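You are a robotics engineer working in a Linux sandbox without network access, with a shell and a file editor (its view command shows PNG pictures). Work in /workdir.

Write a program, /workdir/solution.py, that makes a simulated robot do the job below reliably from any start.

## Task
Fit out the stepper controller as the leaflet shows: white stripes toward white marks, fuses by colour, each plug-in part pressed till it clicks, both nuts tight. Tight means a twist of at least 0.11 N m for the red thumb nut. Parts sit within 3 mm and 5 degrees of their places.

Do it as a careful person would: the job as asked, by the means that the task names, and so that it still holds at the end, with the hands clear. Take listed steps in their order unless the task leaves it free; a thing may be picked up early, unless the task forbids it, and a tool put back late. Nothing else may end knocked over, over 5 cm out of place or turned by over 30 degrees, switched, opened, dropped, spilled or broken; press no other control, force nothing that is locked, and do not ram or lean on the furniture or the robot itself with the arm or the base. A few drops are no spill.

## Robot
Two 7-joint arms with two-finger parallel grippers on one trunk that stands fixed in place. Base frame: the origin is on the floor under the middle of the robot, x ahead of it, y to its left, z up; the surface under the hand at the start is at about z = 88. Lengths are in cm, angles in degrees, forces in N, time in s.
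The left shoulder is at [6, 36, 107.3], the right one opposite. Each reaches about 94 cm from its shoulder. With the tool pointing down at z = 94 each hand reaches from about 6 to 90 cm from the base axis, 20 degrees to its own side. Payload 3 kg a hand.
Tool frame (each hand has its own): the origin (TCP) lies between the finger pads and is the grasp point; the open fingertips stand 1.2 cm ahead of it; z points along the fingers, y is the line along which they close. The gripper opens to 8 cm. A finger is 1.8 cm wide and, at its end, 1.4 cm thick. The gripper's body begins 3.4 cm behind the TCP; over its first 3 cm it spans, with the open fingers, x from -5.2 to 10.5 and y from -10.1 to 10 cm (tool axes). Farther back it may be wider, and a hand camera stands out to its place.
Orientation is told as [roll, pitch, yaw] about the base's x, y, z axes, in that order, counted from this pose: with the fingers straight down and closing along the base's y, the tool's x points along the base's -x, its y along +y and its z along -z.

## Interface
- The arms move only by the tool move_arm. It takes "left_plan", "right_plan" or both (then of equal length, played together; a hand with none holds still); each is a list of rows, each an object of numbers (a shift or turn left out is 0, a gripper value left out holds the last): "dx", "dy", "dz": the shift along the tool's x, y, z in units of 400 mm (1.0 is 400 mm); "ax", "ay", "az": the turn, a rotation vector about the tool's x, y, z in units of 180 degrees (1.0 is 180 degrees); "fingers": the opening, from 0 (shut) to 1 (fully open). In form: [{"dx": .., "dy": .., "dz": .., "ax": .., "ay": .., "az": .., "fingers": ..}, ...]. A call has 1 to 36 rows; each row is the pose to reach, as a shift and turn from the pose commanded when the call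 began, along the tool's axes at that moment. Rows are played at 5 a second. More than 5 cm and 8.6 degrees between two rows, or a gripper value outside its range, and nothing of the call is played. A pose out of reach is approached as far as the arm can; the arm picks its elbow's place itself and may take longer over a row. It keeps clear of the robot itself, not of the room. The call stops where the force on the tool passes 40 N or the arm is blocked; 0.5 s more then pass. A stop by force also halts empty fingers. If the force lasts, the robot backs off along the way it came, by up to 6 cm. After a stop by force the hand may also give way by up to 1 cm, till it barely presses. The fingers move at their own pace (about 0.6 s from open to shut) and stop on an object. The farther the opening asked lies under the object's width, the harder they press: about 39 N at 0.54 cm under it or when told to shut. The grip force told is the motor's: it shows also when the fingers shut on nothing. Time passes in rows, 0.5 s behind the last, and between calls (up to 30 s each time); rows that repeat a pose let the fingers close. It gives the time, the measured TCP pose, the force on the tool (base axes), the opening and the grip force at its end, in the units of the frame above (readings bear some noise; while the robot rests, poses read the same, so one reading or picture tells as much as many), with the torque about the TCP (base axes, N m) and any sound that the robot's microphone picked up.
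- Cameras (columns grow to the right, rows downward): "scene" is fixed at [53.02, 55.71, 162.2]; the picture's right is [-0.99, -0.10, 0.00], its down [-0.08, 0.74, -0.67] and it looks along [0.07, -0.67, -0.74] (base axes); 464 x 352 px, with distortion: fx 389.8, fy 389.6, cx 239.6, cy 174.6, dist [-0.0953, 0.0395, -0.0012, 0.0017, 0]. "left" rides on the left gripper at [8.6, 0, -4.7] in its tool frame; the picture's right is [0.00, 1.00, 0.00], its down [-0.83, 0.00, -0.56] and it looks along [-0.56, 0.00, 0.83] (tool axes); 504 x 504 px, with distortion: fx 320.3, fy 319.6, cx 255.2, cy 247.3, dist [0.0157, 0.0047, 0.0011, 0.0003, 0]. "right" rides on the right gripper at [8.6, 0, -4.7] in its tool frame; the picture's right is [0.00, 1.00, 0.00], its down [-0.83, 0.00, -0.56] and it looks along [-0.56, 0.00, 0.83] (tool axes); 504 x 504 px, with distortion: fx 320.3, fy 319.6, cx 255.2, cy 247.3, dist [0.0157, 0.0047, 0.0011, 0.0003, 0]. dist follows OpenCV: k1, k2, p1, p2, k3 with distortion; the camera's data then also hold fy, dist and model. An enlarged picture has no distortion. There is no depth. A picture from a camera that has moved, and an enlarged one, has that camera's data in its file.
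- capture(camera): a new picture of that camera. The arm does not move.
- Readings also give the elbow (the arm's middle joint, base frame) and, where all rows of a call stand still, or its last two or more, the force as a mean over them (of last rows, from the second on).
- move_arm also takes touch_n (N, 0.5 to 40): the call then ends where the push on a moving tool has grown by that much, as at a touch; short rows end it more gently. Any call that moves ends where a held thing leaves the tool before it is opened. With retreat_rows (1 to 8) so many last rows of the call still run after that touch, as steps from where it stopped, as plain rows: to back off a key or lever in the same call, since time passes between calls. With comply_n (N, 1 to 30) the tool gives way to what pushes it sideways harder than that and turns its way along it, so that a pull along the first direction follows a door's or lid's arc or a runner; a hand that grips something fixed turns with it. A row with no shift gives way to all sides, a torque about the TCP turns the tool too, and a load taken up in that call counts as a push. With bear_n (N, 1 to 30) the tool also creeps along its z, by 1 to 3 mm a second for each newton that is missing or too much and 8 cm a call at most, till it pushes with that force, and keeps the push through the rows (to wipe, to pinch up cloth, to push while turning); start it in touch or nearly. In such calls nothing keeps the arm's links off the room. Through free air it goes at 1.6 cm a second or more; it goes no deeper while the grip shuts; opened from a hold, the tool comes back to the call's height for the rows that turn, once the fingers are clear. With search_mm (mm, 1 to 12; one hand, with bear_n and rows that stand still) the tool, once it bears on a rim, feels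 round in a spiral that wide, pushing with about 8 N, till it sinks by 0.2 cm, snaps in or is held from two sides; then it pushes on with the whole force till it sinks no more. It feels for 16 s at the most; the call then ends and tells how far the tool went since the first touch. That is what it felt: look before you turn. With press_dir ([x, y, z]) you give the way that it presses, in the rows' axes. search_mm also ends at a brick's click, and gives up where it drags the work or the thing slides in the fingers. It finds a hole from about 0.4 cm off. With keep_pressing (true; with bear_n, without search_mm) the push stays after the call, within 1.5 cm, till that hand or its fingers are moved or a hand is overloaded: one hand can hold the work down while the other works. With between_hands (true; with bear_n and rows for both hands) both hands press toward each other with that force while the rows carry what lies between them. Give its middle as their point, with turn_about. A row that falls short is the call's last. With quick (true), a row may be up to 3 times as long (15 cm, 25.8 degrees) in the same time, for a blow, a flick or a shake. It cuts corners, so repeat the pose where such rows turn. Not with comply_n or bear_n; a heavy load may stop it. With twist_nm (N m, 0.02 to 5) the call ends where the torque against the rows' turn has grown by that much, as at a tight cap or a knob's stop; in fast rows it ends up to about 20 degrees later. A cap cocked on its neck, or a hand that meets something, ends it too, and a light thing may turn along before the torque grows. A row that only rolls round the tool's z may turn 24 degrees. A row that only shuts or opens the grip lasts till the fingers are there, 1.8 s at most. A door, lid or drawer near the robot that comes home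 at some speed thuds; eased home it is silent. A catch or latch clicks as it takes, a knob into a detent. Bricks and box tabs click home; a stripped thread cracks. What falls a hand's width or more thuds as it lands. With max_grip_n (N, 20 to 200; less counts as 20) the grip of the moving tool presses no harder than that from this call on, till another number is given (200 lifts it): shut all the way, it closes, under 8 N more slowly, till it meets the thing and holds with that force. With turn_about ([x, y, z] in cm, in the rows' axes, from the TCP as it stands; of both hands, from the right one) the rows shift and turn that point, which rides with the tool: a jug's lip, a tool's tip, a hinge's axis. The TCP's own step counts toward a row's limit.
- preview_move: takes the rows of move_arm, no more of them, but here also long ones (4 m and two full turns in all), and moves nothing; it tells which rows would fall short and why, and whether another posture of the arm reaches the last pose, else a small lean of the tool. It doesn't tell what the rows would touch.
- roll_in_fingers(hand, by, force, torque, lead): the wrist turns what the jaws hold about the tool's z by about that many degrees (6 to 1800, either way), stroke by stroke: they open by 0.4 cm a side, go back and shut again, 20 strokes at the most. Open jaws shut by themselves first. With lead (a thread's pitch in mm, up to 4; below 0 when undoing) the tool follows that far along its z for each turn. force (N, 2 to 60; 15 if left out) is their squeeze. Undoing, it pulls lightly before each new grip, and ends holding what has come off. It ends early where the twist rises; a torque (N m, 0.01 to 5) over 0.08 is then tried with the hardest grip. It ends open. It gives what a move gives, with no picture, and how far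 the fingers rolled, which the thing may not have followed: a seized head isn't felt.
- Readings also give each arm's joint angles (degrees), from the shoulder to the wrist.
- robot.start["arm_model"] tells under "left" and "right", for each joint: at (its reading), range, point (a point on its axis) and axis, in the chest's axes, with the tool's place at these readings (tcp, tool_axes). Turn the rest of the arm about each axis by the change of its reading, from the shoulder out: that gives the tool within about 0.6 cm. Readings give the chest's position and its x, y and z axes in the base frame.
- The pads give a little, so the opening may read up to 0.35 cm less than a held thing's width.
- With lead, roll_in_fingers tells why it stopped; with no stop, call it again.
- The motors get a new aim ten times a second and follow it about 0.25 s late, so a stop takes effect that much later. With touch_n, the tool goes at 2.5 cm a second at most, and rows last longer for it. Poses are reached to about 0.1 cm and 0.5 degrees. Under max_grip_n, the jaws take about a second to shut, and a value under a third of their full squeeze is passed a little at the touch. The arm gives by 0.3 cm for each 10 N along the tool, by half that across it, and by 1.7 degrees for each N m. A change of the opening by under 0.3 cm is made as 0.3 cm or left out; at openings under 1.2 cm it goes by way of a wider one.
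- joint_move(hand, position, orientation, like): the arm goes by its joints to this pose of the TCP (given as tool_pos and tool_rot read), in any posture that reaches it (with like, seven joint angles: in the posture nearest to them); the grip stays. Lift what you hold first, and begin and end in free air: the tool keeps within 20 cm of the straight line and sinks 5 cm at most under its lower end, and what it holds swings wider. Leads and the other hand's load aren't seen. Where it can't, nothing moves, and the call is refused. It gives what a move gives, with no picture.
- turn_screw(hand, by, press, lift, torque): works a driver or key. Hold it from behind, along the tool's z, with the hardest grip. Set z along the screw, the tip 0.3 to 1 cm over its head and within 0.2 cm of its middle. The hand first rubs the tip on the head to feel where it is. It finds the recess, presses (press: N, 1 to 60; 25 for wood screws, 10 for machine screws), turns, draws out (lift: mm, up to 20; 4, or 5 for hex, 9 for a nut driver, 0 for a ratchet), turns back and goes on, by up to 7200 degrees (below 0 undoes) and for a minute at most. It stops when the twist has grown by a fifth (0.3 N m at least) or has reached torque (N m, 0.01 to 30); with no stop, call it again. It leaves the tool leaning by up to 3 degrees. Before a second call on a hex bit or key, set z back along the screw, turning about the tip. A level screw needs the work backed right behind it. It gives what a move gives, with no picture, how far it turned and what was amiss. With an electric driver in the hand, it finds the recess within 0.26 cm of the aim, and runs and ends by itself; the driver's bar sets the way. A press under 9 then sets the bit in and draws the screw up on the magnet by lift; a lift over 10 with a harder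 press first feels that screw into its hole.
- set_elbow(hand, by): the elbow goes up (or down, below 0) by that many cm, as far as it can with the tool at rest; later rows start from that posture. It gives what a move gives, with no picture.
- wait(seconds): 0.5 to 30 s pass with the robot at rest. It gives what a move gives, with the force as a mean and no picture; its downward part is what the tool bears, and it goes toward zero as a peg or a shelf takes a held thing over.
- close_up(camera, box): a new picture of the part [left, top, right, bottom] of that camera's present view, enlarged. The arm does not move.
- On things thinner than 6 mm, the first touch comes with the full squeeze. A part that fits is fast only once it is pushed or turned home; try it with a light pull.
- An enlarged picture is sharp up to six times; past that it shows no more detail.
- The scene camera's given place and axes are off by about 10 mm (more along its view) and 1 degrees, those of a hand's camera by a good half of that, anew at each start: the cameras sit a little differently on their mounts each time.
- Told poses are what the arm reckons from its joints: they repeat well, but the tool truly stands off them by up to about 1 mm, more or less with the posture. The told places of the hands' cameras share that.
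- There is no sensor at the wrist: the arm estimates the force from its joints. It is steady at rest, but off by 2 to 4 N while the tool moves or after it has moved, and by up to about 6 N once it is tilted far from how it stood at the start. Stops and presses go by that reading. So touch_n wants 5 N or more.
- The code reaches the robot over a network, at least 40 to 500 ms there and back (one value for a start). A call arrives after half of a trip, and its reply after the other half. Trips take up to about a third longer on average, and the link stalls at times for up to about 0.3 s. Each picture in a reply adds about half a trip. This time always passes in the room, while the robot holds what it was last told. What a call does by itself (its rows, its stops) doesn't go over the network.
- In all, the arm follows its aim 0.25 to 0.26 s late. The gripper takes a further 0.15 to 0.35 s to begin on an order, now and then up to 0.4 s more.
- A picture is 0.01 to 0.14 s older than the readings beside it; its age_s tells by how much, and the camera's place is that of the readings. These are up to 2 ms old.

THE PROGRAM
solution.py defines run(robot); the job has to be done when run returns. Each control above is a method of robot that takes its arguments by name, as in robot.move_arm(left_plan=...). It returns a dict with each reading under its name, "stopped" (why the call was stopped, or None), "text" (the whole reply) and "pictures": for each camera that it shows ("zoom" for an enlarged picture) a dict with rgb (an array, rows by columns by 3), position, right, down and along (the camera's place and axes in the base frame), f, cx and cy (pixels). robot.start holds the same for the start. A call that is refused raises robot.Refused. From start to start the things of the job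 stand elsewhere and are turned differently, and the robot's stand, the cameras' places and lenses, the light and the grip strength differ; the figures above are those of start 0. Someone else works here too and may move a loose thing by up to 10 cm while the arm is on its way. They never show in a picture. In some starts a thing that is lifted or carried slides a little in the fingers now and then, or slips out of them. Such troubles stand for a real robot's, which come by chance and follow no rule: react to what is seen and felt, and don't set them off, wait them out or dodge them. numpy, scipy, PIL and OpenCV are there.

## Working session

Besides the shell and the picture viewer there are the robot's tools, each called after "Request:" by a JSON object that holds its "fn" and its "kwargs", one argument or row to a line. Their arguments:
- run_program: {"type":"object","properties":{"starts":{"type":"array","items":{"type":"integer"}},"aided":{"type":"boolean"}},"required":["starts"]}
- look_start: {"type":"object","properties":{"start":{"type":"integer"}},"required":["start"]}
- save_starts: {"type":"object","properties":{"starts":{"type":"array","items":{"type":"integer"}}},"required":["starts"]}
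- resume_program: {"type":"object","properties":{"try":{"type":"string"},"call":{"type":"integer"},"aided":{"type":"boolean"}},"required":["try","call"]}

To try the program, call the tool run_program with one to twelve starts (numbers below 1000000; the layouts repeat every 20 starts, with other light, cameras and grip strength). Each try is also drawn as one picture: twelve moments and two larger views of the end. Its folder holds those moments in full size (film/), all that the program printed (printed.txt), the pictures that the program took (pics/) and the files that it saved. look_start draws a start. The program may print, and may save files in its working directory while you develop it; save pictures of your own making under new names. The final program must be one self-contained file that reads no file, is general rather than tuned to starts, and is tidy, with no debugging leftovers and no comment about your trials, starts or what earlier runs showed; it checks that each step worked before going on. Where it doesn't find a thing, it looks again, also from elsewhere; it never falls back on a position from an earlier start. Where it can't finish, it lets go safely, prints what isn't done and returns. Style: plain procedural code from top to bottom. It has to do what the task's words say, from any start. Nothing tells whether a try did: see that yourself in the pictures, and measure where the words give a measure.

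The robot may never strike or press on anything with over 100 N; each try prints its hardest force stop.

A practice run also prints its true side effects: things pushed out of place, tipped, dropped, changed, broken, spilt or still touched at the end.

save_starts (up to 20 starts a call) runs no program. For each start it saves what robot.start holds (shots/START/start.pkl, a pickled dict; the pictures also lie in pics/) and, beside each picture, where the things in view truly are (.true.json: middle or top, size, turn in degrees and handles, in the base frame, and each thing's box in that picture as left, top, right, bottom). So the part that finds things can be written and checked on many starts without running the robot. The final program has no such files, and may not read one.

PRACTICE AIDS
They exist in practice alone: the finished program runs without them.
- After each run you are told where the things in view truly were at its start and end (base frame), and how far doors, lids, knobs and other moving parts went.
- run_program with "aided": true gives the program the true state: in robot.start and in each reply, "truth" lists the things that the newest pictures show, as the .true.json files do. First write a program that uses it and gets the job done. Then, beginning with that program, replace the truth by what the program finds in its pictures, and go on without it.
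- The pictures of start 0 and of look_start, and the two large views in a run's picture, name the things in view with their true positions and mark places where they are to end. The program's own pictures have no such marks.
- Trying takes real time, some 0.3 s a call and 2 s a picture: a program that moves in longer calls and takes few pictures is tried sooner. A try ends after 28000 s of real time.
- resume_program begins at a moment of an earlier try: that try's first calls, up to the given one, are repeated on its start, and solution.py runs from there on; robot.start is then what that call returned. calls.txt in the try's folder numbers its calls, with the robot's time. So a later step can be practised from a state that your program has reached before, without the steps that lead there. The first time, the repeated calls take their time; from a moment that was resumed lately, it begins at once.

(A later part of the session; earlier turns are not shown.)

Request:
{"fn": "run_program", "kwargs": {
  "starts": [92,93,94,95,96,97,98,99,100,101,102,126]
}}

```text
start 92: the program ran to its end; ended at 1198 s after 336 calls; force stops 0; side effects: none; picture: runs/030_start92/film.png
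truly, at the start (base frame, cm): controller base middle [62.8, -8.6, 94.6], turned -90.0 degrees; white pillar middle [67.5, 14.0, 91.9], turned -90.0 degrees; white pillar middle [67.7, -31.2, 91.9], turned -90.0 degrees; fan bridge middle [73.8, -8.6, 91.9], turned -90.0 degrees; purple motor driver middle [57.9, 4.7, 91.4], turned -90.0 degrees; green terminal block middle [62.5, 4.8, 91.4], turned -90.0 degrees; purple motor driver middle [57.9, 9.3, 91.4], turned 0.0 degrees; green terminal block middle [62.5, 9.4, 91.4], turned -90.0 degrees; purple motor driver middle [57.9, 13.9, 91.4], turned -90.0 degrees; green terminal block middle [62.5, 14.0, 91.4], turned 0.0 degrees; purple motor driver middle [57.8, 18.5, 91.4], turned -180.0 degrees; green terminal block middle [62.4, 18.6, 91.4], turned -90.0 degrees; red fuse middle [58.0, -26.7, 91.4], turned -90.0 degrees; blue fuse middle [58.1, -31.3, 91.4], turned -90.0 degrees; yellow fuse middle [58.0, -22.1, 91.4], turned -90.0 degrees; orange relay middle [62.6, -22.0, 91.5], turned -90.0 degrees
truly, at the end (base frame, cm): controller base middle [62.6, -8.7, 94.6], turned -90.0 degrees; white pillar middle [62.7, -0.6, 95.7], turned -89.0 degrees; white pillar middle [62.9, -16.7, 95.7], turned -89.0 degrees; fan bridge middle [62.8, -8.7, 97.9], turned -90.0 degrees; purple motor driver middle [62.8, -13.8, 95.3], turned -89.0 degrees; green terminal block middle [66.9, -13.7, 95.3], turned -90.0 degrees; purple motor driver middle [62.8, -10.4, 95.3], turned -89.0 degrees; green terminal block middle [66.9, -10.3, 95.3], turned -90.0 degrees; purple motor driver middle [62.8, -7.0, 95.3], turned -90.0 degrees; green terminal block middle [66.9, -6.9, 95.3], turned -90.0 degrees; purple motor driver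 middle [62.8, -3.6, 95.3], turned -90.0 degrees; green terminal block middle [66.9, -3.5, 95.3], turned -90.0 degrees; red fuse middle [58.5, -1.3, 95.3], turned -89.0 degrees; yellow fuse middle [58.6, -7.3, 95.4], turned -89.0 degrees; orange relay middle [58.6, -10.5, 95.4], turned -89.0 degrees; orange relay middle [58.6, -13.7, 95.4], turned -89.0 degrees

start 93: the program ran to its end; ended at 1429 s after 411 calls; force stops 0; side effects: none; picture: runs/030_start93/film.png
truly, at the start (base frame, cm): controller base middle [58.6, 12.5, 94.6], turned -91.0 degrees; white pillar middle [63.8, 35.0, 91.9], turned -91.0 degrees; white pillar middle [63.0, -10.1, 91.9], turned -91.0 degrees; fan bridge middle [69.6, 12.3, 91.9], turned -91.0 degrees; purple motor driver middle [54.0, 26.0, 91.4], turned -91.0 degrees; green terminal block middle [58.6, 25.9, 91.4], turned -91.0 degrees; purple motor driver middle [54.1, 30.6, 91.4], turned -1.0 degrees; green terminal block middle [58.7, 30.5, 91.4], turned -91.0 degrees; purple motor driver middle [54.2, 35.2, 91.4], turned -91.0 degrees; green terminal block middle [58.8, 35.1, 91.4], turned -1.0 degrees; purple motor driver middle [54.3, 39.8, 91.4], turned 179.0 degrees; green terminal block middle [58.9, 39.7, 91.4], turned -91.0 degrees; red fuse middle [53.5, -5.4, 91.4], turned -91.0 degrees; blue fuse middle [53.4, -10.0, 91.4], turned -91.0 degrees; yellow fuse middle [53.5, -0.8, 91.4], turned -91.0 degrees; orange relay middle [58.1, -0.9, 91.5], turned -91.0 degrees
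truly, at the end (base frame, cm): controller base middle [58.5, 12.5, 94.6], turned -91.0 degrees; white pillar middle [58.8, 20.4, 95.7], turned -87.0 degrees; white pillar middle [58.7, 4.4, 95.7], turned -91.0 degrees; fan bridge middle [58.7, 12.4, 97.9], turned -91.0 degrees; purple motor driver middle [58.7, 7.3, 95.3], turned -91.0 degrees; green terminal block middle [62.8, 7.3, 95.3], turned -91.0 degrees; purple motor driver middle [58.7, 10.7, 95.3], turned -91.0 degrees; green terminal block middle [62.8, 10.7, 95.3], turned -91.0 degrees; purple motor driver middle [58.8, 14.1, 95.3], turned -91.0 degrees; green terminal block middle [62.9, 14.1, 95.3], turned -91.0 degrees; purple motor driver middle [58.8, 17.5, 95.3], turned -91.0 degrees; green terminal block middle [62.9, 17.5, 95.3], turned -91.0 degrees; red fuse middle [54.6, 19.9, 95.3], turned -91.0 degrees; blue fuse middle [54.6, 16.9, 95.3], turned -90.0 degrees; yellow fuse middle [54.5, 13.9, 95.3], turned -91.0 degrees; orange relay middle [54.5, 10.7, 95.4], turned -90.0 degrees

start 94: the program ran to its end; ended at 1103 s after 336 calls; force stops 0; side effects: none; picture: runs/030_start94/film.png
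truly, at the start (base frame, cm): controller base middle [59.4, 8.7, 94.6], turned -89.0 degrees; white pillar middle [63.7, 31.4, 91.9], turned -89.0 degrees; white pillar middle [64.8, -13.8, 91.9], turned -89.0 degrees; fan bridge middle [70.4, 9.0, 91.9], turned -89.0 degrees; purple motor driver middle [54.3, 22.0, 91.4], turned -89.0 degrees; green terminal block middle [58.9, 22.1, 91.4], turned -89.0 degrees; purple motor driver middle [54.2, 26.6, 91.4], turned 1.0 degrees; green terminal block middle [58.8, 26.7, 91.4], turned -89.0 degrees; purple motor driver middle [54.1, 31.2, 91.4], turned -89.0 degrees; green terminal block middle [58.7, 31.3, 91.4], turned 1.0 degrees; purple motor driver middle [54.0, 35.8, 91.4], turned -179.0 degrees; green terminal block middle [58.6, 35.9, 91.4], turned -89.0 degrees; red fuse middle [55.1, -9.4, 91.4], turned -89.0 degrees; blue fuse middle [55.2, -14.0, 91.4], turned -89.0 degrees; yellow fuse middle [54.9, -4.8, 91.4], turned -89.0 degrees; orange relay middle [59.5, -4.7, 91.5], turned -89.0 degrees
truly, at the end (base frame, cm): controller base middle [59.5, 8.7, 94.6], turned -88.0 degrees; white pillar middle [59.5, 16.7, 95.7], turned -88.0 degrees; white pillar middle [60.0, 0.7, 95.7], turned -89.0 degrees; fan bridge middle [59.7, 8.8, 97.9], turned -89.0 degrees; purple motor driver middle [59.9, 3.6, 95.3], turned -89.0 degrees; green terminal block middle [64.0, 3.7, 95.3], turned -89.0 degrees; purple motor driver middle [59.8, 7.0, 95.3], turned -88.0 degrees; green terminal block middle [63.9, 7.1, 95.3], turned -89.0 degrees; purple motor driver middle [59.7, 10.4, 95.3], turned -89.0 degrees; green terminal block middle [63.8, 10.5, 95.3], turned -89.0 degrees; purple motor driver middle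 [59.6, 13.8, 95.3], turned -89.0 degrees; green terminal block middle [63.7, 13.9, 95.3], turned -89.0 degrees; red fuse middle [55.3, 16.0, 95.3], turned -89.0 degrees; blue fuse middle [55.4, 13.0, 95.3], turned -89.0 degrees; yellow fuse middle [55.5, 10.0, 95.3], turned -90.0 degrees; orange relay middle [55.6, 6.8, 95.4], turned -89.0 degrees

start 95: the program ran to its end; ended at 1044 s after 333 calls; force stops 0; side effects: none; picture: runs/030_start95/film.png
truly, at the start (base frame, cm): controller base middle [65.8, 5.7, 94.6], turned -90.0 degrees; white pillar middle [70.6, 28.3, 91.9], turned -90.0 degrees; white pillar middle [70.8, -16.9, 91.9], turned -90.0 degrees; fan bridge middle [76.8, 5.8, 91.9], turned -90.0 degrees; purple motor driver middle [61.0, 19.1, 91.4], turned -90.0 degrees; green terminal block middle [65.6, 19.1, 91.4], turned -90.0 degrees; purple motor driver middle [61.0, 23.7, 91.4], turned 0.0 degrees; green terminal block middle [65.6, 23.7, 91.4], turned -90.0 degrees; purple motor driver middle [60.9, 28.3, 91.4], turned -90.0 degrees; green terminal block middle [65.5, 28.3, 91.4], turned 0.0 degrees; purple motor driver middle [60.9, 32.9, 91.4], turned -180.0 degrees; green terminal block middle [65.5, 32.9, 91.4], turned -90.0 degrees; red fuse middle [61.1, -12.3, 91.4], turned -90.0 degrees; blue fuse middle [61.2, -16.9, 91.4], turned -90.0 degrees; yellow fuse middle [61.1, -7.7, 91.4], turned -90.0 degrees; orange relay middle [65.7, -7.7, 91.5], turned -90.0 degrees
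truly, at the end (base frame, cm): controller base middle [65.6, 5.7, 94.6], turned -90.0 degrees; white pillar middle [65.9, 13.7, 95.7], turned -90.0 degrees; white pillar middle [65.8, -2.3, 95.7], turned -90.0 degrees; fan bridge middle [65.8, 5.6, 97.9], turned -90.0 degrees; purple motor driver middle [65.8, 0.6, 95.3], turned -90.0 degrees; green terminal block middle [69.9, 0.6, 95.3], turned -90.0 degrees; purple motor driver middle [65.8, 4.0, 95.3], turned -90.0 degrees; green terminal block middle [69.9, 4.0, 95.3], turned -90.0 degrees; purple motor driver middle [65.8, 7.4, 95.3], turned -90.0 degrees; green terminal block middle [69.9, 7.4, 95.3], turned -91.0 degrees; purple motor driver middle [65.8, 10.8, 95.3], turned -90.0 degrees; green terminal block middle [69.9, 10.8, 95.3], turned -90.0 degrees; red fuse middle [61.6, 13.1, 95.3], turned -90.0 degrees; yellow fuse middle [61.6, 7.1, 95.3], turned -90.0 degrees; orange relay middle [61.6, 3.9, 95.4], turned -90.0 degrees; orange relay middle [61.6, 0.7, 95.4], turned -90.0 degrees

start 96: the program ran to its end; ended at 1142 s after 354 calls; force stops 0; side effects: none; picture: runs/030_start96/film.png
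truly, at the start (base frame, cm): controller base middle [57.4, -6.6, 94.6], turned -90.0 degrees; white pillar middle [62.4, 16.0, 91.9], turned -90.0 degrees; white pillar middle [62.1, -29.2, 91.9], turned -90.0 degrees; fan bridge middle [68.4, -6.6, 91.9], turned -90.0 degrees; purple motor driver middle [52.7, 6.9, 91.4], turned -90.0 degrees; green terminal block middle [57.3, 6.8, 91.4], turned -90.0 degrees; purple motor driver middle [52.7, 11.5, 91.4], turned 0.0 degrees; green terminal block middle [57.3, 11.4, 91.4], turned -90.0 degrees; purple motor driver middle [52.7, 16.1, 91.4], turned -90.0 degrees; green terminal block middle [57.3, 16.0, 91.4], turned 0.0 degrees; purple motor driver middle [52.8, 20.7, 91.4], turned 180.0 degrees; green terminal block middle [57.4, 20.6, 91.4], turned -90.0 degrees; red fuse middle [52.4, -24.5, 91.4], turned -90.0 degrees; blue fuse middle [52.4, -29.1, 91.4], turned -90.0 degrees; yellow fuse middle [52.5, -19.9, 91.4], turned -90.0 degrees; orange relay middle [57.1, -20.0, 91.5], turned -90.0 degrees
truly, at the end (base frame, cm): controller base middle [57.3, -6.6, 94.6], turned -90.0 degrees; white pillar middle [57.5, 1.4, 95.7], turned -90.0 degrees; white pillar middle [57.5, -14.6, 95.7], turned -89.0 degrees; fan bridge middle [57.5, -6.6, 97.9], turned -90.0 degrees; purple motor driver middle [57.5, -11.7, 95.3], turned -89.0 degrees; green terminal block middle [61.6, -11.7, 95.3], turned -89.0 degrees; purple motor driver middle [57.5, -8.3, 95.3], turned -90.0 degrees; green terminal block middle [61.6, -8.3, 95.3], turned -89.0 degrees; purple motor driver middle [57.5, -4.9, 95.3], turned -90.0 degrees; green terminal block middle [61.6, -4.9, 95.3], turned -90.0 degrees; purple motor driver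 middle [57.5, -1.5, 95.3], turned -90.0 degrees; green terminal block middle [61.6, -1.5, 95.3], turned -89.0 degrees; red fuse middle [53.3, 0.8, 95.3], turned -90.0 degrees; orange relay middle [53.3, -8.4, 95.4], turned -89.0 degrees; orange relay middle [53.3, -11.6, 95.4], turned -90.0 degrees; processor module middle [61.1, 1.4, 95.1], turned -90.0 degrees

start 97: the program ran to its end; ended at 1631 s after 461 calls; force stops 0; side effects: none; picture: runs/030_start97/film.png
truly, at the start (base frame, cm): controller base middle [64.1, 1.6, 94.6], turned -88.0 degrees; white pillar middle [68.1, 24.4, 91.9], turned -88.0 degrees; white pillar middle [69.8, -20.8, 91.9], turned -88.0 degrees; fan bridge middle [75.1, 2.1, 91.9], turned -88.0 degrees; purple motor driver middle [58.8, 14.8, 91.4], turned -88.0 degrees; green terminal block middle [63.4, 15.0, 91.4], turned -88.0 degrees; purple motor driver middle [58.6, 19.4, 91.4], turned 2.0 degrees; green terminal block middle [63.2, 19.6, 91.4], turned -88.0 degrees; purple motor driver middle [58.4, 24.0, 91.4], turned -88.0 degrees; green terminal block middle [63.0, 24.2, 91.4], turned 2.0 degrees; purple motor driver middle [58.2, 28.6, 91.4], turned -178.0 degrees; green terminal block middle [62.8, 28.8, 91.4], turned -88.0 degrees; red fuse middle [60.0, -16.5, 91.4], turned -88.0 degrees; blue fuse middle [60.2, -21.1, 91.4], turned -88.0 degrees; yellow fuse middle [59.8, -11.9, 91.4], turned -88.0 degrees; orange relay middle [64.4, -11.8, 91.5], turned -88.0 degrees
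truly, at the end (base frame, cm): controller base middle [64.0, 1.7, 94.6], turned -87.0 degrees; white pillar middle [63.9, 9.6, 95.7], turned -87.0 degrees; white pillar middle [64.6, -6.3, 95.7], turned -87.0 degrees; fan bridge middle [64.2, 1.6, 97.9], turned -87.0 degrees; purple motor driver middle [64.5, -3.4, 95.3], turned -87.0 degrees; green terminal block middle [68.6, -3.2, 95.3], turned -88.0 degrees; purple motor driver middle [64.3, 0.0, 95.3], turned -88.0 degrees; green terminal block middle [68.4, 0.1, 95.3], turned -88.0 degrees; purple motor driver middle [64.2, 3.4, 95.3], turned -87.0 degrees; green terminal block middle [68.2, 3.5, 95.3], turned -88.0 degrees; purple motor driver middle [64.0, 6.8, 95.3], turned -88.0 degrees; green terminal block middle [68.1, 6.9, 95.3], turned -88.0 degrees; red fuse middle [59.7, 8.9, 95.3], turned -88.0 degrees; blue fuse middle [59.8, 5.9, 95.3], turned -87.0 degrees; yellow fuse middle [60.0, 2.9, 95.3], turned -87.0 degrees; orange relay middle [60.1, -0.3, 95.4], turned -87.0 degrees

start 98: the program ran to its end; ended at 1108 s after 338 calls; force stops 0; side effects: none; picture: runs/030_start98/film.png
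truly, at the start (base frame, cm): controller base middle [61.7, 4.4, 94.6], turned -87.0 degrees; white pillar middle [65.4, 27.2, 91.9], turned -87.0 degrees; white pillar middle [67.7, -18.0, 91.9], turned -87.0 degrees; fan bridge middle [72.7, 4.9, 91.9], turned -87.0 degrees; purple motor driver middle [56.2, 17.5, 91.4], turned -87.0 degrees; green terminal block middle [60.8, 17.7, 91.4], turned -87.0 degrees; purple motor driver middle [56.0, 22.1, 91.4], turned 3.0 degrees; green terminal block middle [60.6, 22.3, 91.4], turned -87.0 degrees; purple motor driver middle [55.8, 26.7, 91.4], turned -87.0 degrees; green terminal block middle [60.4, 26.9, 91.4], turned 3.0 degrees; purple motor driver middle [55.5, 31.3, 91.4], turned -177.0 degrees; green terminal block middle [60.1, 31.5, 91.4], turned -87.0 degrees; red fuse middle [57.8, -13.8, 91.4], turned -87.0 degrees; blue fuse middle [58.1, -18.4, 91.4], turned -87.0 degrees; yellow fuse middle [57.6, -9.3, 91.4], turned -87.0 degrees; orange relay middle [62.2, -9.0, 91.5], turned -87.0 degrees
truly, at the end (base frame, cm): controller base middle [61.6, 4.4, 94.6], turned -86.0 degrees; white pillar middle [61.2, 12.4, 95.7], turned -85.0 degrees; white pillar middle [62.4, -3.6, 95.7], turned -86.0 degrees; fan bridge middle [61.8, 4.3, 97.9], turned -86.0 degrees; purple motor driver middle [62.2, -0.7, 95.3], turned -86.0 degrees; green terminal block middle [66.2, -0.4, 95.3], turned -86.0 degrees; purple motor driver middle [61.9, 2.7, 95.3], turned -86.0 degrees; green terminal block middle [66.0, 3.0, 95.3], turned -86.0 degrees; purple motor driver middle [61.7, 6.1, 95.3], turned -86.0 degrees; green terminal block middle [65.8, 6.4, 95.3], turned -86.0 degrees; purple motor driver middle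 [61.4, 9.5, 95.3], turned -86.0 degrees; green terminal block middle [65.5, 9.8, 95.3], turned -86.0 degrees; orange relay middle [57.7, 2.3, 95.4], turned -85.0 degrees; orange relay middle [58.0, -0.9, 95.4], turned -86.0 degrees; processor module middle [64.8, 12.6, 95.1], turned -87.0 degrees; black feed knob middle [58.2, -4.0, 95.8], turned -86.0 degrees

start 99: the program ran to its end; ended at 1083 s after 334 calls; force stops 0; side effects: none; picture: runs/030_start99/film.png
truly, at the start (base frame, cm): controller base middle [62.5, 9.6, 94.6], turned -88.0 degrees; white pillar middle [66.4, 32.3, 91.9], turned -88.0 degrees; white pillar middle [68.2, -12.8, 91.9], turned -88.0 degrees; fan bridge middle [73.5, 10.0, 91.9], turned -88.0 degrees; purple motor driver middle [57.1, 22.8, 91.4], turned -88.0 degrees; green terminal block middle [61.7, 22.9, 91.4], turned -88.0 degrees; purple motor driver middle [57.0, 27.3, 91.4], turned 2.0 degrees; green terminal block middle [61.6, 27.5, 91.4], turned -88.0 degrees; purple motor driver middle [56.8, 31.9, 91.4], turned -88.0 degrees; green terminal block middle [61.4, 32.1, 91.4], turned 2.0 degrees; purple motor driver middle [56.6, 36.5, 91.4], turned -178.0 degrees; green terminal block middle [61.2, 36.7, 91.4], turned -88.0 degrees; red fuse middle [58.4, -8.6, 91.4], turned -88.0 degrees; blue fuse middle [58.6, -13.2, 91.4], turned -88.0 degrees; yellow fuse middle [58.2, -4.0, 91.4], turned -88.0 degrees; orange relay middle [62.8, -3.8, 91.5], turned -88.0 degrees
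truly, at the end (base frame, cm): controller base middle [62.3, 9.5, 94.6], turned -88.0 degrees; white pillar middle [62.2, 17.5, 95.7], turned -88.0 degrees; white pillar middle [62.9, 1.6, 95.7], turned -88.0 degrees; fan bridge middle [62.5, 9.5, 97.9], turned -87.0 degrees; purple motor driver middle [62.7, 4.5, 95.3], turned -87.0 degrees; green terminal block middle [66.8, 4.6, 95.3], turned -87.0 degrees; purple motor driver middle [62.6, 7.9, 95.3], turned -87.0 degrees; green terminal block middle [66.7, 8.0, 95.3], turned -88.0 degrees; purple motor driver middle [62.4, 11.2, 95.3], turned -87.0 degrees; green terminal block middle [66.5, 11.4, 95.3], turned -87.0 degrees; purple motor driver middle [62.3, 14.6, 95.3], turned -88.0 degrees; green terminal block middle [66.4, 14.8, 95.3], turned -87.0 degrees; yellow fuse middle [58.3, 10.8, 95.3], turned -88.0 degrees; orange relay middle [58.4, 7.6, 95.4], turned -88.0 degrees; orange relay middle [58.5, 4.4, 95.4], turned -87.0 degrees; processor module middle [65.8, 17.7, 95.1], turned -88.0 degrees

start 100: the program ran to its end; ended at 1535 s after 366 calls; force stops 0; side effects: none; picture: runs/030_start100/film.png
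truly, at the start (base frame, cm): controller base middle [62.9, -2.1, 94.6], turned -92.0 degrees; white pillar middle [68.5, 20.3, 91.9], turned -92.0 degrees; white pillar middle [67.0, -24.9, 91.9], turned -92.0 degrees; fan bridge middle [73.9, -2.5, 91.9], turned -92.0 degrees; purple motor driver middle [58.6, 11.4, 91.4], turned -92.0 degrees; green terminal block middle [63.2, 11.3, 91.4], turned -92.0 degrees; purple motor driver middle [58.7, 16.0, 91.4], turned -2.0 degrees; green terminal block middle [63.3, 15.9, 91.4], turned -92.0 degrees; purple motor driver middle [58.9, 20.6, 91.4], turned -92.0 degrees; green terminal block middle [63.5, 20.5, 91.4], turned -2.0 degrees; purple motor driver middle [59.0, 25.2, 91.4], turned 178.0 degrees; green terminal block middle [63.6, 25.0, 91.4], turned -92.0 degrees; red fuse middle [57.5, -20.0, 91.4], turned -92.0 degrees; blue fuse middle [57.3, -24.6, 91.4], turned -92.0 degrees; yellow fuse middle [57.6, -15.4, 91.4], turned -92.0 degrees; orange relay middle [62.2, -15.5, 91.5], turned -92.0 degrees
truly, at the end (base frame, cm): controller base middle [62.8, -2.1, 94.6], turned -92.0 degrees; white pillar middle [63.4, 5.9, 95.7], turned -92.0 degrees; white pillar middle [62.7, -10.1, 95.7], turned -92.0 degrees; fan bridge middle [63.1, -2.0, 97.9], turned -93.0 degrees; purple motor driver middle [62.8, -7.2, 95.3], turned -93.0 degrees; green terminal block middle [66.9, -7.4, 95.3], turned -93.0 degrees; purple motor driver middle [63.0, -3.8, 95.3], turned -93.0 degrees; green terminal block middle [67.1, -4.0, 95.3], turned -93.0 degrees; purple motor driver middle [63.1, -0.4, 95.3], turned -93.0 degrees; green terminal block middle [67.2, -0.6, 95.3], turned -93.0 degrees; purple motor driver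 middle [63.3, 3.0, 95.3], turned -92.0 degrees; green terminal block middle [67.3, 2.8, 95.3], turned -93.0 degrees; red fuse middle [59.2, 5.5, 95.3], turned -92.0 degrees; blue fuse middle [59.0, 2.5, 95.3], turned -93.0 degrees; yellow fuse middle [58.9, -0.5, 95.3], turned -92.0 degrees; orange relay middle [58.8, -3.7, 95.4], turned -92.0 degrees

start 101: the program ran to its end; ended at 1146 s after 340 calls; force stops 0; side effects: none; picture: runs/030_start101/film.png
truly, at the start (base frame, cm): controller base middle [69.1, -0.9, 94.6], turned -89.0 degrees; white pillar middle [73.6, 21.8, 91.9], turned -89.0 degrees; white pillar middle [74.4, -23.4, 91.9], turned -89.0 degrees; fan bridge middle [80.1, -0.7, 91.9], turned -89.0 degrees; purple motor driver middle [64.1, 12.4, 91.4], turned -89.0 degrees; green terminal block middle [68.7, 12.5, 91.4], turned -89.0 degrees; purple motor driver middle [64.0, 17.0, 91.4], turned 1.0 degrees; green terminal block middle [68.6, 17.1, 91.4], turned -89.0 degrees; purple motor driver middle [63.9, 21.6, 91.4], turned -89.0 degrees; green terminal block middle [68.5, 21.7, 91.4], turned 1.0 degrees; purple motor driver middle [63.8, 26.2, 91.4], turned -179.0 degrees; green terminal block middle [68.4, 26.3, 91.4], turned -89.0 degrees; red fuse middle [64.6, -18.9, 91.4], turned -89.0 degrees; blue fuse middle [64.7, -23.5, 91.4], turned -89.0 degrees; yellow fuse middle [64.5, -14.3, 91.4], turned -89.0 degrees; orange relay middle [69.1, -14.3, 91.5], turned -89.0 degrees
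truly, at the end (base frame, cm): controller base middle [69.2, -0.8, 94.6], turned -90.0 degrees; white pillar middle [69.3, 7.2, 95.7], turned -89.0 degrees; white pillar middle [69.5, -8.8, 95.7], turned -89.0 degrees; fan bridge middle [69.4, -0.8, 97.9], turned -89.0 degrees; purple motor driver middle [69.4, -5.9, 95.3], turned -89.0 degrees; green terminal block middle [73.5, -5.8, 95.3], turned -89.0 degrees; purple motor driver middle [69.4, -2.5, 95.3], turned -89.0 degrees; green terminal block middle [73.5, -2.4, 95.3], turned -89.0 degrees; purple motor driver middle [69.4, 0.9, 95.3], turned -89.0 degrees; green terminal block middle [73.5, 1.0, 95.3], turned -90.0 degrees; purple motor driver middle [69.3, 4.3, 95.3], turned -90.0 degrees; green terminal block middle [73.4, 4.4, 95.3], turned -89.0 degrees; red fuse middle [65.1, 6.6, 95.3], turned -89.0 degrees; blue fuse middle [65.1, 3.6, 95.3], turned -89.0 degrees; yellow fuse middle [65.2, 0.6, 95.3], turned -89.0 degrees; orange relay middle [65.2, -2.6, 95.4], turned -90.0 degrees

start 102: the program ran to its end; ended at 1234 s after 351 calls; force stops 0; side effects: none; picture: runs/030_start102/film.png
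truly, at the start (base frame, cm): controller base middle [62.4, 2.0, 94.6], turned -86.0 degrees; white pillar middle [65.8, 24.9, 91.9], turned -86.0 degrees; white pillar middle [68.7, -20.2, 91.9], turned -86.0 degrees; fan bridge middle [73.4, 2.7, 91.9], turned -86.0 degrees; purple motor driver middle [56.8, 15.1, 91.4], turned -86.0 degrees; green terminal block middle [61.4, 15.4, 91.4], turned -86.0 degrees; purple motor driver middle [56.5, 19.7, 91.4], turned 4.0 degrees; green terminal block middle [61.1, 20.0, 91.4], turned -86.0 degrees; purple motor driver middle [56.2, 24.3, 91.4], turned -86.0 degrees; green terminal block middle [60.8, 24.6, 91.4], turned 4.0 degrees; purple motor driver middle [55.9, 28.9, 91.4], turned -176.0 degrees; green terminal block middle [60.5, 29.2, 91.4], turned -86.0 degrees; red fuse middle [58.8, -16.2, 91.4], turned -86.0 degrees; blue fuse middle [59.1, -20.8, 91.4], turned -86.0 degrees; yellow fuse middle [58.5, -11.6, 91.4], turned -86.0 degrees; orange relay middle [63.1, -11.3, 91.5], turned -86.0 degrees
truly, at the end (base frame, cm): controller base middle [62.3, 2.1, 94.6], turned -86.0 degrees; white pillar middle [62.0, 10.1, 95.7], turned -86.0 degrees; white pillar middle [63.1, -5.9, 95.7], turned -86.0 degrees; fan bridge middle [62.5, 2.1, 97.9], turned -86.0 degrees; purple motor driver middle [62.9, -3.0, 95.3], turned -86.0 degrees; green terminal block middle [67.0, -2.7, 95.3], turned -86.0 degrees; purple motor driver middle [62.6, 0.4, 95.3], turned -86.0 degrees; green terminal block middle [66.7, 0.7, 95.3], turned -86.0 degrees; purple motor driver middle [62.4, 3.8, 95.3], turned -86.0 degrees; green terminal block middle [66.5, 4.1, 95.3], turned -86.0 degrees; purple motor driver middle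 [62.2, 7.2, 95.3], turned -86.0 degrees; green terminal block middle [66.2, 7.5, 95.3], turned -86.0 degrees; red fuse middle [57.8, 9.2, 95.3], turned -86.0 degrees; blue fuse middle [58.0, 6.3, 95.3], turned -86.0 degrees; yellow fuse middle [58.2, 3.3, 95.3], turned -86.0 degrees; orange relay middle [58.4, 0.0, 95.4], turned -86.0 degrees

start 126: the program ran to its end; ended at 1206 s after 360 calls; force stops 1, the hardest at 40 N; side effects: none; picture: runs/030_start126/film.png
truly, at the start (base frame, cm): controller base middle [69.2, -12.0, 94.6], turned -91.0 degrees; white pillar middle [74.3, 10.5, 91.9], turned -91.0 degrees; white pillar middle [73.8, -34.7, 91.9], turned -91.0 degrees; fan bridge middle [80.2, -12.1, 91.9], turned -91.0 degrees; purple motor driver middle [64.5, 1.5, 91.4], turned -91.0 degrees; green terminal block middle [69.1, 1.4, 91.4], turned -91.0 degrees; purple motor driver middle [64.6, 6.1, 91.4], turned -1.0 degrees; green terminal block middle [69.2, 6.0, 91.4], turned -91.0 degrees; purple motor driver middle [64.7, 10.7, 91.4], turned -91.0 degrees; green terminal block middle [69.3, 10.6, 91.4], turned -1.0 degrees; purple motor driver middle [64.7, 15.3, 91.4], turned 179.0 degrees; green terminal block middle [69.3, 15.2, 91.4], turned -91.0 degrees; red fuse middle [64.2, -29.9, 91.4], turned -91.0 degrees; blue fuse middle [64.1, -34.5, 91.4], turned -91.0 degrees; yellow fuse middle [64.2, -25.3, 91.4], turned -91.0 degrees; orange relay middle [68.8, -25.4, 91.5], turned -91.0 degrees
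truly, at the end (base frame, cm): controller base middle [69.0, -12.0, 94.6], turned -90.0 degrees; white pillar middle [69.3, -4.1, 95.7], turned -91.0 degrees; white pillar middle [69.2, -20.1, 95.7], turned -90.0 degrees; fan bridge middle [69.3, -12.0, 97.9], turned -90.0 degrees; purple motor driver middle [69.2, -17.1, 95.3], turned -90.0 degrees; green terminal block middle [73.3, -17.2, 95.3], turned -91.0 degrees; purple motor driver middle [69.2, -13.7, 95.3], turned -90.0 degrees; green terminal block middle [73.3, -13.8, 95.3], turned -91.0 degrees; purple motor driver middle [69.3, -10.3, 95.3], turned -91.0 degrees; green terminal block middle [73.4, -10.4, 95.3], turned -91.0 degrees; purple motor driver middle [69.3, -6.9, 95.3], turned -90.0 degrees; green terminal block middle [73.4, -7.0, 95.3], turned -91.0 degrees; red fuse middle [65.1, -4.6, 95.3], turned -91.0 degrees; blue fuse middle [65.1, -7.6, 95.3], turned -90.0 degrees; yellow fuse middle [65.1, -10.6, 95.3], turned -91.0 degrees; orange relay middle [65.0, -13.8, 95.4], turned -90.0 degrees
```

```bash
cd /workdir; for d in runs/030_*; do echo "$d snaps=$(grep -c 'heard: snap' $d/log.txt) steps=$(grep -c '== ' $d/log.txt) twist=$(grep -c 'roll.*twist' $d/log.txt) $(grep -h -o 'Trying again.*\|Stopped.*\|Not done.*\|crack.*\|thud' $d/log.txt | cut -c1-70 | tr '\n' ';')"; done; python3 tmp/blk.py 2500 030_ | cut -c1-200 | grep -v "join\|^$" | head -120; grep -n -B4 -A4 "force on the tool passed\|40 N" runs/030_start126/log.txt | cut -c1-240
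```

```text
runs/030_start100 snaps=15 steps=20 twist=4 
runs/030_start101 snaps=15 steps=20 twist=2 
runs/030_start102 snaps=15 steps=20 twist=2 Trying again: the terminal block is not where it was seen;
runs/030_start126 snaps=15 steps=20 twist=2 
runs/030_start92 snaps=15 steps=20 twist=2 
runs/030_start93 snaps=15 steps=20 twist=2 Trying again: the terminal block is not where it was seen;Trying again: the driver is not where it was seen;Trying again: the left hand did not get the pillar to where it was sen;Trying again: the left hand did not get the bridge to where it was sen;
runs/030_start94 snaps=15 steps=20 twist=2 
runs/030_start95 snaps=15 steps=20 twist=2 
runs/030_start96 snaps=15 steps=20 twist=2 Trying again: the relay is not where it was seen;
runs/030_start97 snaps=15 steps=20 twist=2 Trying again: the left hand did not get the driver to where it was sen;Trying again: the right hand did not get the nut to where it was sent;
runs/030_start98 snaps=15 steps=20 twist=2 
runs/030_start99 snaps=15 steps=20 twist=2 
#### 030_start100
#### 030_start101
#### 030_start102
== term [5.1 4.4] call 50 t=455
  plan left g 2 w1.15 from (-13.4,-0.0,-3.7|0,0,-0) L0 to (5.1,4.4,0.1|0,0,0) L0
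  [v026] T: term is not where it was seen
  ..[v029] m term 0.56 (-12.0,7.7,-3.7|0,0,-0)
  ..[v032] INSPECT term 0.79 (-12.0,7.7,-3.7|-0,-0,-0) t=538
  plan left g 2 w1.15 from (-12.0,7.7,-3.7|0,0,-0) L0 to (5.1,4.4,0.1|0,0,0) L0
  [v033] m term 0.82 (-12.0,7.7,-3.7|-0,-0,0)
  [v034] held 0.56 (0.0,0.0,0.0|-0,0,0)  b0.70.!
  SHORT left [ 0.08 -0.15  1.19  0.6   0.2   0.  ] [4.4, 42.1, 39.2, 78.7, -26.7, 68.5, -40.6]
#### 030_start126
#### 030_start92
#### 030_start93
== term [1.7 4.4] call 59 t=469
  plan left g 2 w1.15 from (-17.9,-0.1,-3.7|0,0,0) L0 to (1.6,4.4,0.1|0,0,0) L0
  [v028] T: term is not where it was seen
  ..[v032] m term 0.60 (-12.3,7.0,-3.7|0,0,-8)
  ..[v035] INSPECT term 0.79 (-12.3,7.0,-3.7|-0,-0,-8) t=548
  plan left g 2 w1.15 from (-12.3,7.0,-3.7|0,0,-8) L0 to (1.6,4.4,0.1|0,0,0) L0
  [v036] m term 0.83 (-12.3,7.1,-3.7|0,0,-8)
  [v037] held 0.58 (0.0,0.0,0.0|-0,0,0)  b0.63.!
  SHORT left [ 0.03 -0.07  0.68  0.2   0.    0.  ] [-11.1, 21.0, 38.4, 107.6, -15.4, 56.5, -57.4]
== driver [-5.1  0.3] call 182 t=966
  plan left g 2 w1.40 from (-27.1,-4.8,-3.7|-0,-0,-90) L0 to (-5.0,0.2,0.1|0,0,0) L0
  [v052] m driver 0.54 (-26.8,-4.7,-3.7|-0,-0,89)
  T: driver is not where it was seen
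  [v053] m driver 0.53 (-27.1,-4.8,-3.7|-0,0,-89)
  ..[v056] INSPECT driver 0.78 (-27.1,-4.8,-3.6|-0,1,-89) t=1026
  plan left g 2 w1.40 from (-27.1,-4.8,-3.7|0,0,-89) L0 to (-5.0,0.2,0.1|0,0,0) L0
  [v057] m driver 0.54 (-27.1,-4.8,-3.7|-0,-0,-89)
  [v058] held 0.87 (0.0,0.0,-0.0|0,-0,-0)  b0.51.!
  SHORT left [ 0.02 -0.1   0.86  0.1   0.1   0.  ] [-1.4, 7.4, 21.0, 122.0, -3.5, 50.9, -69.6]
== pillar [-8.   0.3] call 293 t=1487
  plan left g 2 w1.40 from (-22.5,4.8,-3.7|0,0,-0) L0 to (-7.9,0.2,0.0|0,0,0) L0
  [v071] m pillar 0.84 (-22.6,4.9,-3.7|0,0,-0) <c300  [-20.12 4.12 2.68] stopped in row 5 (left hand): the held thing left the tool>
  SLIP
  [v073] m pillar 0.71 (-23.6,4.9,-3.0|125,-7,-127)t89
  ..[v076] INSPECT pillar 0.83 (-26.6,5.0,-3.0|5,89,-0)t89 t=1525
  plan left g 1 w1.40 from (-23.6,4.8,-3.0|-3,-90,-3)t90 L0 to (-4.2,-5.3,0.0|0,0,-89) L90
  [v077] held 0.54 (-0.0,0.0,0.0|0,0,-0)      c319 move l bear_n=5 [-4.32 -5.9   2.62] h=-0.44 F [2.3, -1.8, 3.3] Tz 0.04 w 1.27 |
  ..[v080] INSPECT pillar 0.73 (-4.3,-5.1,0.0|-0,-0,12) t=1596
  plan left g 2 w1.40 from (-4.3,-5.1,0.0|0,0,-77) L10 to (-7.9,0.2,0.0|0,0,0) L10
  [v081] m pillar 0.78 (-4.3,-5.0,-0.0|0,0,-0)
  [v082] held 0.66 (-0.0,0.0,-0.0|-0,0,-0)  b0.43.
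== bridge [0.  0.3] call 341 t=1643
  plan left g 2 w3.00 from (0.0,11.0,-2.9|-0,-0,-179) L0 to (0.0,0.2,3.0|-0,-0,-179) L0
  [v083] m bridge 0.51 (-0.0,11.1,-2.9|0,0,0) <c347  [-3.47 9.2 3.61] stopped in row 4 (left hand): the held thing left the tool>
  SLIP
  [v085] m bridge 0.62 (-0.1,10.9,-2.9|-0,-0,-1)
  ..[v088] INSPECT bridge 0.62 (-0.1,10.9,-2.9|-0,0,-1) t=1717
  plan left g 2 w3.00 from (-0.1,10.9,-2.9|0,0,179) L0 to (0.0,0.2,3.0|-0,-0,-179) L0
  [v089] m bridge 0.48 (-0.2,10.9,-2.9|0,0,-1)
  [v090] held 0.52 (-0.0,0.0,-0.0|-0,0,-0)  b0.21..
#### 030_start94
#### 030_start95
#### 030_start96
== relay [ 5.  -3.9] call 245 t=1170
  plan right g 2 w1.95 from (17.9,-0.1,-3.7|-0,-0,0) L0 to (5.0,-3.7,0.1|0,0,0) L0
  [v054] T: relay is not where it was seen
  ..[v058] m relay 0.73 (17.2,9.8,-3.7|0,0,0)
  ..[v061] INSPECT relay 0.87 (17.2,9.8,-3.7|0,0,-0) t=1227
  plan right g 2 w1.95 from (17.2,9.8,-3.7|0,0,-0) L0 to (5.0,-3.7,0.1|0,0,0) L0
  [v062] m relay 0.89 (17.2,9.8,-3.7|0,0,0)
  [v063] held 0.66 (0.0,-0.0,0.0|-0,0,-0)  b0.50..!
  SHORT right [ 0.11  0.17  1.56 -0.5   0.1  -0.  ] [-0.1, 3.7, 27.5, 128.0, -2.3, 48.7, -61.5]
#### 030_start97
== driver [1.7 0.3] call 143 t=807
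  plan left g 2 w1.40 from (-18.0,-4.7,-3.7|0,0,90) L0 to (1.6,0.2,0.1|0,0,0) L0
  [v040] m driver 0.71 (-18.0,-4.7,-3.7|0,-0,90) <c149  [1.78 0.53 5.38] stopped in row 28 (left hand): the held thing left the tool>
  SLIP
  [v042] m driver 0.48 (1.8,2.4,1.9|-179,-16,-0)t179
  m driver 0.38 (1.8,2.0,2.6|-15,177,-5)t176.
  ..[v045] INSPECT driver 0.80 (1.7,2.4,1.9|179,15,-0)t180 t=900
  plan right g 0 w1.86 from (1.7,2.4,1.9|179,15,-0)t180 L0 to (15.0,5.4,-1.7|0,180,0)t180 L0
  [v046] held 0.38 (-0.0,0.1,-0.0|0,-0,-0)      c170 move r bear_n=5 [14.87  5.54 -1.16] h=-3.52 F [1.3, 1.0, 4.8] Tz 0.22 w 0.97 |
  ..[v049] INSPECT driver 0.72 (14.8,5.4,-1.8|-14,-178,2)t178 t=997
  plan right g 1 w1.53 from (14.8,5.4,-1.7|14,179,-0)t180 L0 to (-4.3,-3.1,1.3|0,-150,-97)t114 L66
  [v050] held 0.56 (-0.0,-0.0,0.2|0,-0,-0) SLID     c187 move r bear_n=5 [-4.35 -2.25  1.69] h=-0.67 F [-3.1, 1.3, 5.2] Tz -0.15 w 1.4 |.
  ..[v053] INSPECT driver 0.75 (-4.3,-3.0,1.2|0,-149,-100)t112 t=1110
  plan left g 1 w1.53 from (-4.3,-3.0,1.3|0,-150,-97)t114 L0 to (-15.0,-1.7,-2.4|114,-0,-0)t114 L0
  [v054] held 0.34 (-0.0,0.0,-0.0|0,0,-0)      c207 move l bear_n=5 [-14.97  -2.68  -2.5 ] h=-4.95 F [-1.2, 1.9, 4.2] Tz 0.3 w 1.55 |
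  ..[v057] INSPECT driver 0.65 (-15.0,-1.7,-2.4|112,0,0)t113 t=1241
  plan left g 1 w1.53 from (-15.0,-1.7,-2.4|114,0,0)t114 L17 to (-4.3,-5.5,0.0|-0,-0,-179) L97
  [v058] held 0.54 (-0.0,0.0,0.0|0,0,0)      c225 move l bear_n=5 [-4.35 -6.48  1.85] h=-0.59 F [-5.5, -0.6, 4.8] Tz 0.15 w 1.19 |
  ..[v061] INSPECT driver 0.76 (-4.3,-5.2,0.0|-0,-6,179) t=1357
  plan left g 1 w1.30 from (-4.3,-5.3,0.0|0,0,179) L0 to (-15.0,-2.5,-3.7|0,0,0) L0
  [v062] m driver 0.56 (-4.3,-5.4,0.0|0,-0,-179)
  [v063] held 0.45 (0.0,0.0,0.0|0,-0,0)      c244 move l bear_n=5 [-14.95  -2.74  -1.49] h=-3.93 F [-1.8, 2.9, 5.2] Tz 0.19 w 1.19 |
  ..[v066] INSPECT driver 0.72 (-14.9,-2.7,-3.7|0,0,0) t=1446
  plan left g 2 w1.40 from (-14.9,-2.7,-3.7|0,0,0) L0 to (1.6,0.2,0.1|0,0,0) L0
  [v067] m driver 0.74 (-14.9,-2.7,-3.7|0,0,0)
  [v068] held 0.79 (0.0,0.0,-0.0|-0,-0,0)  b0.66..!
  SHORT left [ 0.12 -0.16  1.63  0.7   0.2   0.  ] [-1.4, 35.6, 41.5, 90.3, -25.5, 64.1, -41.7]
== nut [-8.   0.3] call 404 t=2018
  plan right g 2 w1.60 from (22.5,-0.2,-3.7|0,0,-0) L0 to (-7.9,-0.0,3.3|0,0,0) L0.
  [v089] m nut 0.94 (22.6,-0.2,-3.7|0,0,-0) <c412  [19.66 1.03 1.27] stopped in row 5 (right hand): the held thing left the tool>
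  SLIP
  [v091] m nut 0.79 (21.5,0.1,-3.7|0,0,-0)
  ..[v094] INSPECT nut 0.78 (21.5,0.1,-3.8|-0,-0,-94) t=2061
  plan right g 2 w1.60 from (21.5,0.1,-3.7|0,0,-4) L0 to (-7.9,-0.0,3.3|0,0,0) L0
  [v095] m nut 0.94 (21.6,0.1,-3.7|0,0,-0)
  [v096] held 0.69 (0.0,-0.0,0.0|-0,0,-0)  b0.52 <c432 touch_n=7 [-7.96 0.05 5.41] stopped in row 3 (right hand): the force on the tool changed by as muc>. <c437 by=1800 force=15 torque=0.16 lead=0.8 
#### 030_start98
#### 030_start99
75-[v042] held 0.30 (-0.04,0.01,-0.02|-0.0,0.0,0.0)  board 0.39 (-0.03,0.02,0.02|0.2,-0.1,0.1) j3 4.4
76-    c146 move l bear_n=6 [-8.13  4.2   3.07] h=0.52 F [-2.3, 0.7, 6.3] Tz -0.07 w 1.86 | 
77-    c147 move l bear_n=18 [-8.14  4.18  3.06] h=0.51 F [-2.9, 0.4, 19.0] Tz 0.02 w 1.86 | 
78-    c148 move l bear_n=30 [-8.14  4.03  2.8 ] h=0.24 F [-3.3, 0.4, 29.8] Tz -0.01 w 1.88 | 
79:    c149 move l  [-8.13  4.06  2.47] h=-0.09 F [-0.5, -4.2, -4.3] Tz 0.08 w 1.86 | stopped in row 7 (left hand): the force on the tool passed its limit at 40 N (the readings are from after the stop) heard: snap
80-== driver [5.1 0.3] call 151 t=861
81-  plan right hold (0.00,0.15,2.30|0.0,0.0,180.0) g 2 w1.40 from (-13.44,-4.68,-3.75|0.0,0.0,0.4) L0 to (5.07,0.33,0.10|0.0,0.0,0.1) L0
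82-[v043] m driver 0.64 (-13.35,-4.76,-3.75|-0.0,0.0,0.0)
83-[v044] held 0.70 (0.02,0.01,-0.02|0.0,-0.0,-0.1)  board 0.57 (-0.01,-0.06,0.02|0.1,-0.1,0.6) j3 33.7
```

```bash
cd /workdir && grep -n roll runs/030_start100/log.txt | cut -c1-260; ls runs | tail -15; wc -l src/*.py; cat build.sh
```

```text
185:    c339 roll r by=1800 force=15 torque=0.16 lead=0.8 [-7.94  0.39  5.06] h=0.16 F [-0.9, 0.5, -1.9] Tz -0.14 w 2.55 |  fingers rolled: 1060.0 strokes: 7
186:    c340 roll r by=1800 force=15 torque=0.16 lead=0.8 [-8.03  0.27  4.93] h=0.03 F [-0.6, -0.3, -0.4] Tz -0.02 w 2.55 | the twist at the wrist rose to the torque asked for fingers rolled: 583.0 strokes: 6 stopped: the twist at the wrist rose to the torque 
187:    c341 roll r by=1800 force=15 torque=0.16 lead=0.8 [-8.13  0.21  4.9 ] h=-0.00 F [-0.9, 0.7, 0.2] Tz -0.08 w 2.45 | the twist at the wrist rose to the torque asked for fingers rolled: 49.0 strokes: 2 stopped: the twist at the wrist rose to the torque as
188:    c342 roll r by=1800 force=15 torque=0.16 lead=0.8 [-7.89  0.37  4.72] h=-0.18 F [-0.2, 0.5, -0.1] Tz 0.08 w 2.45 |  fingers rolled: 901.0 strokes: 8
189:    c343 roll r by=1800 force=15 torque=0.16 lead=0.8 [-8.    0.43  4.66] h=-0.24 F [-2.6, 1.0, -0.3] Tz 0.11 w 2.45 |  fingers rolled: 900.0 strokes: 6
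190:    c344 roll r by=1800 force=15 torque=0.16 lead=0.8 [-8.12  0.38  4.71] h=-0.19 F [-0.1, -1.0, -0.5] Tz -0.02 w 2.45 | the twist at the wrist rose to the torque asked for fingers rolled: 637.0 strokes: 6 stopped: the twist at the wrist rose to the torque
196:    c361 roll r by=1800 force=15 torque=0.16 lead=0.8 [8.02 0.22 5.28] h=0.39 F [-2.1, 0.4, 1.2] Tz -0.04 w 2.52 |  fingers rolled: 1060.0 strokes: 7
197:    c362 roll r by=1800 force=15 torque=0.16 lead=0.8 [7.94 0.18 5.09] h=0.20 F [0.7, -1.3, -0.1] Tz -0.1 w 2.55 |  fingers rolled: 900.0 strokes: 6
198:    c363 roll r by=1800 force=15 torque=0.16 lead=0.8 [7.93 0.13 5.07] h=0.18 F [-2.0, 0.7, 0.2] Tz -0.04 w 2.45 | the twist at the wrist rose to the torque asked for fingers rolled: 242.0 strokes: 4 stopped: the twist at the wrist rose to the torque asked
029_start89
029_start90
029_start91
030_start100
030_start101
030_start102
030_start126
030_start92
030_start93
030_start94
030_start95
030_start96
030_start97
030_start98
030_start99
  273 src/a_model.py
  285 src/b_vision.py
  191 src/c_motion.py
   76 src/d_board.py
  230 src/e_search.py
  177 src/f_planning.py
  255 src/g_handling.py
   39 src/z_job.py
 1526 total
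#!/bin/bash
# ./build.sh [dev [extra.py]]
cd /workdir; cat src/[a-z]_*.py > solution.py
if [ "$1" = dev ]; then cat tmp/hooks.py >> solution.py; [ -n "$2" ] && cat $2 >> solution.py; fi
python3 -m py_compile solution.py
```

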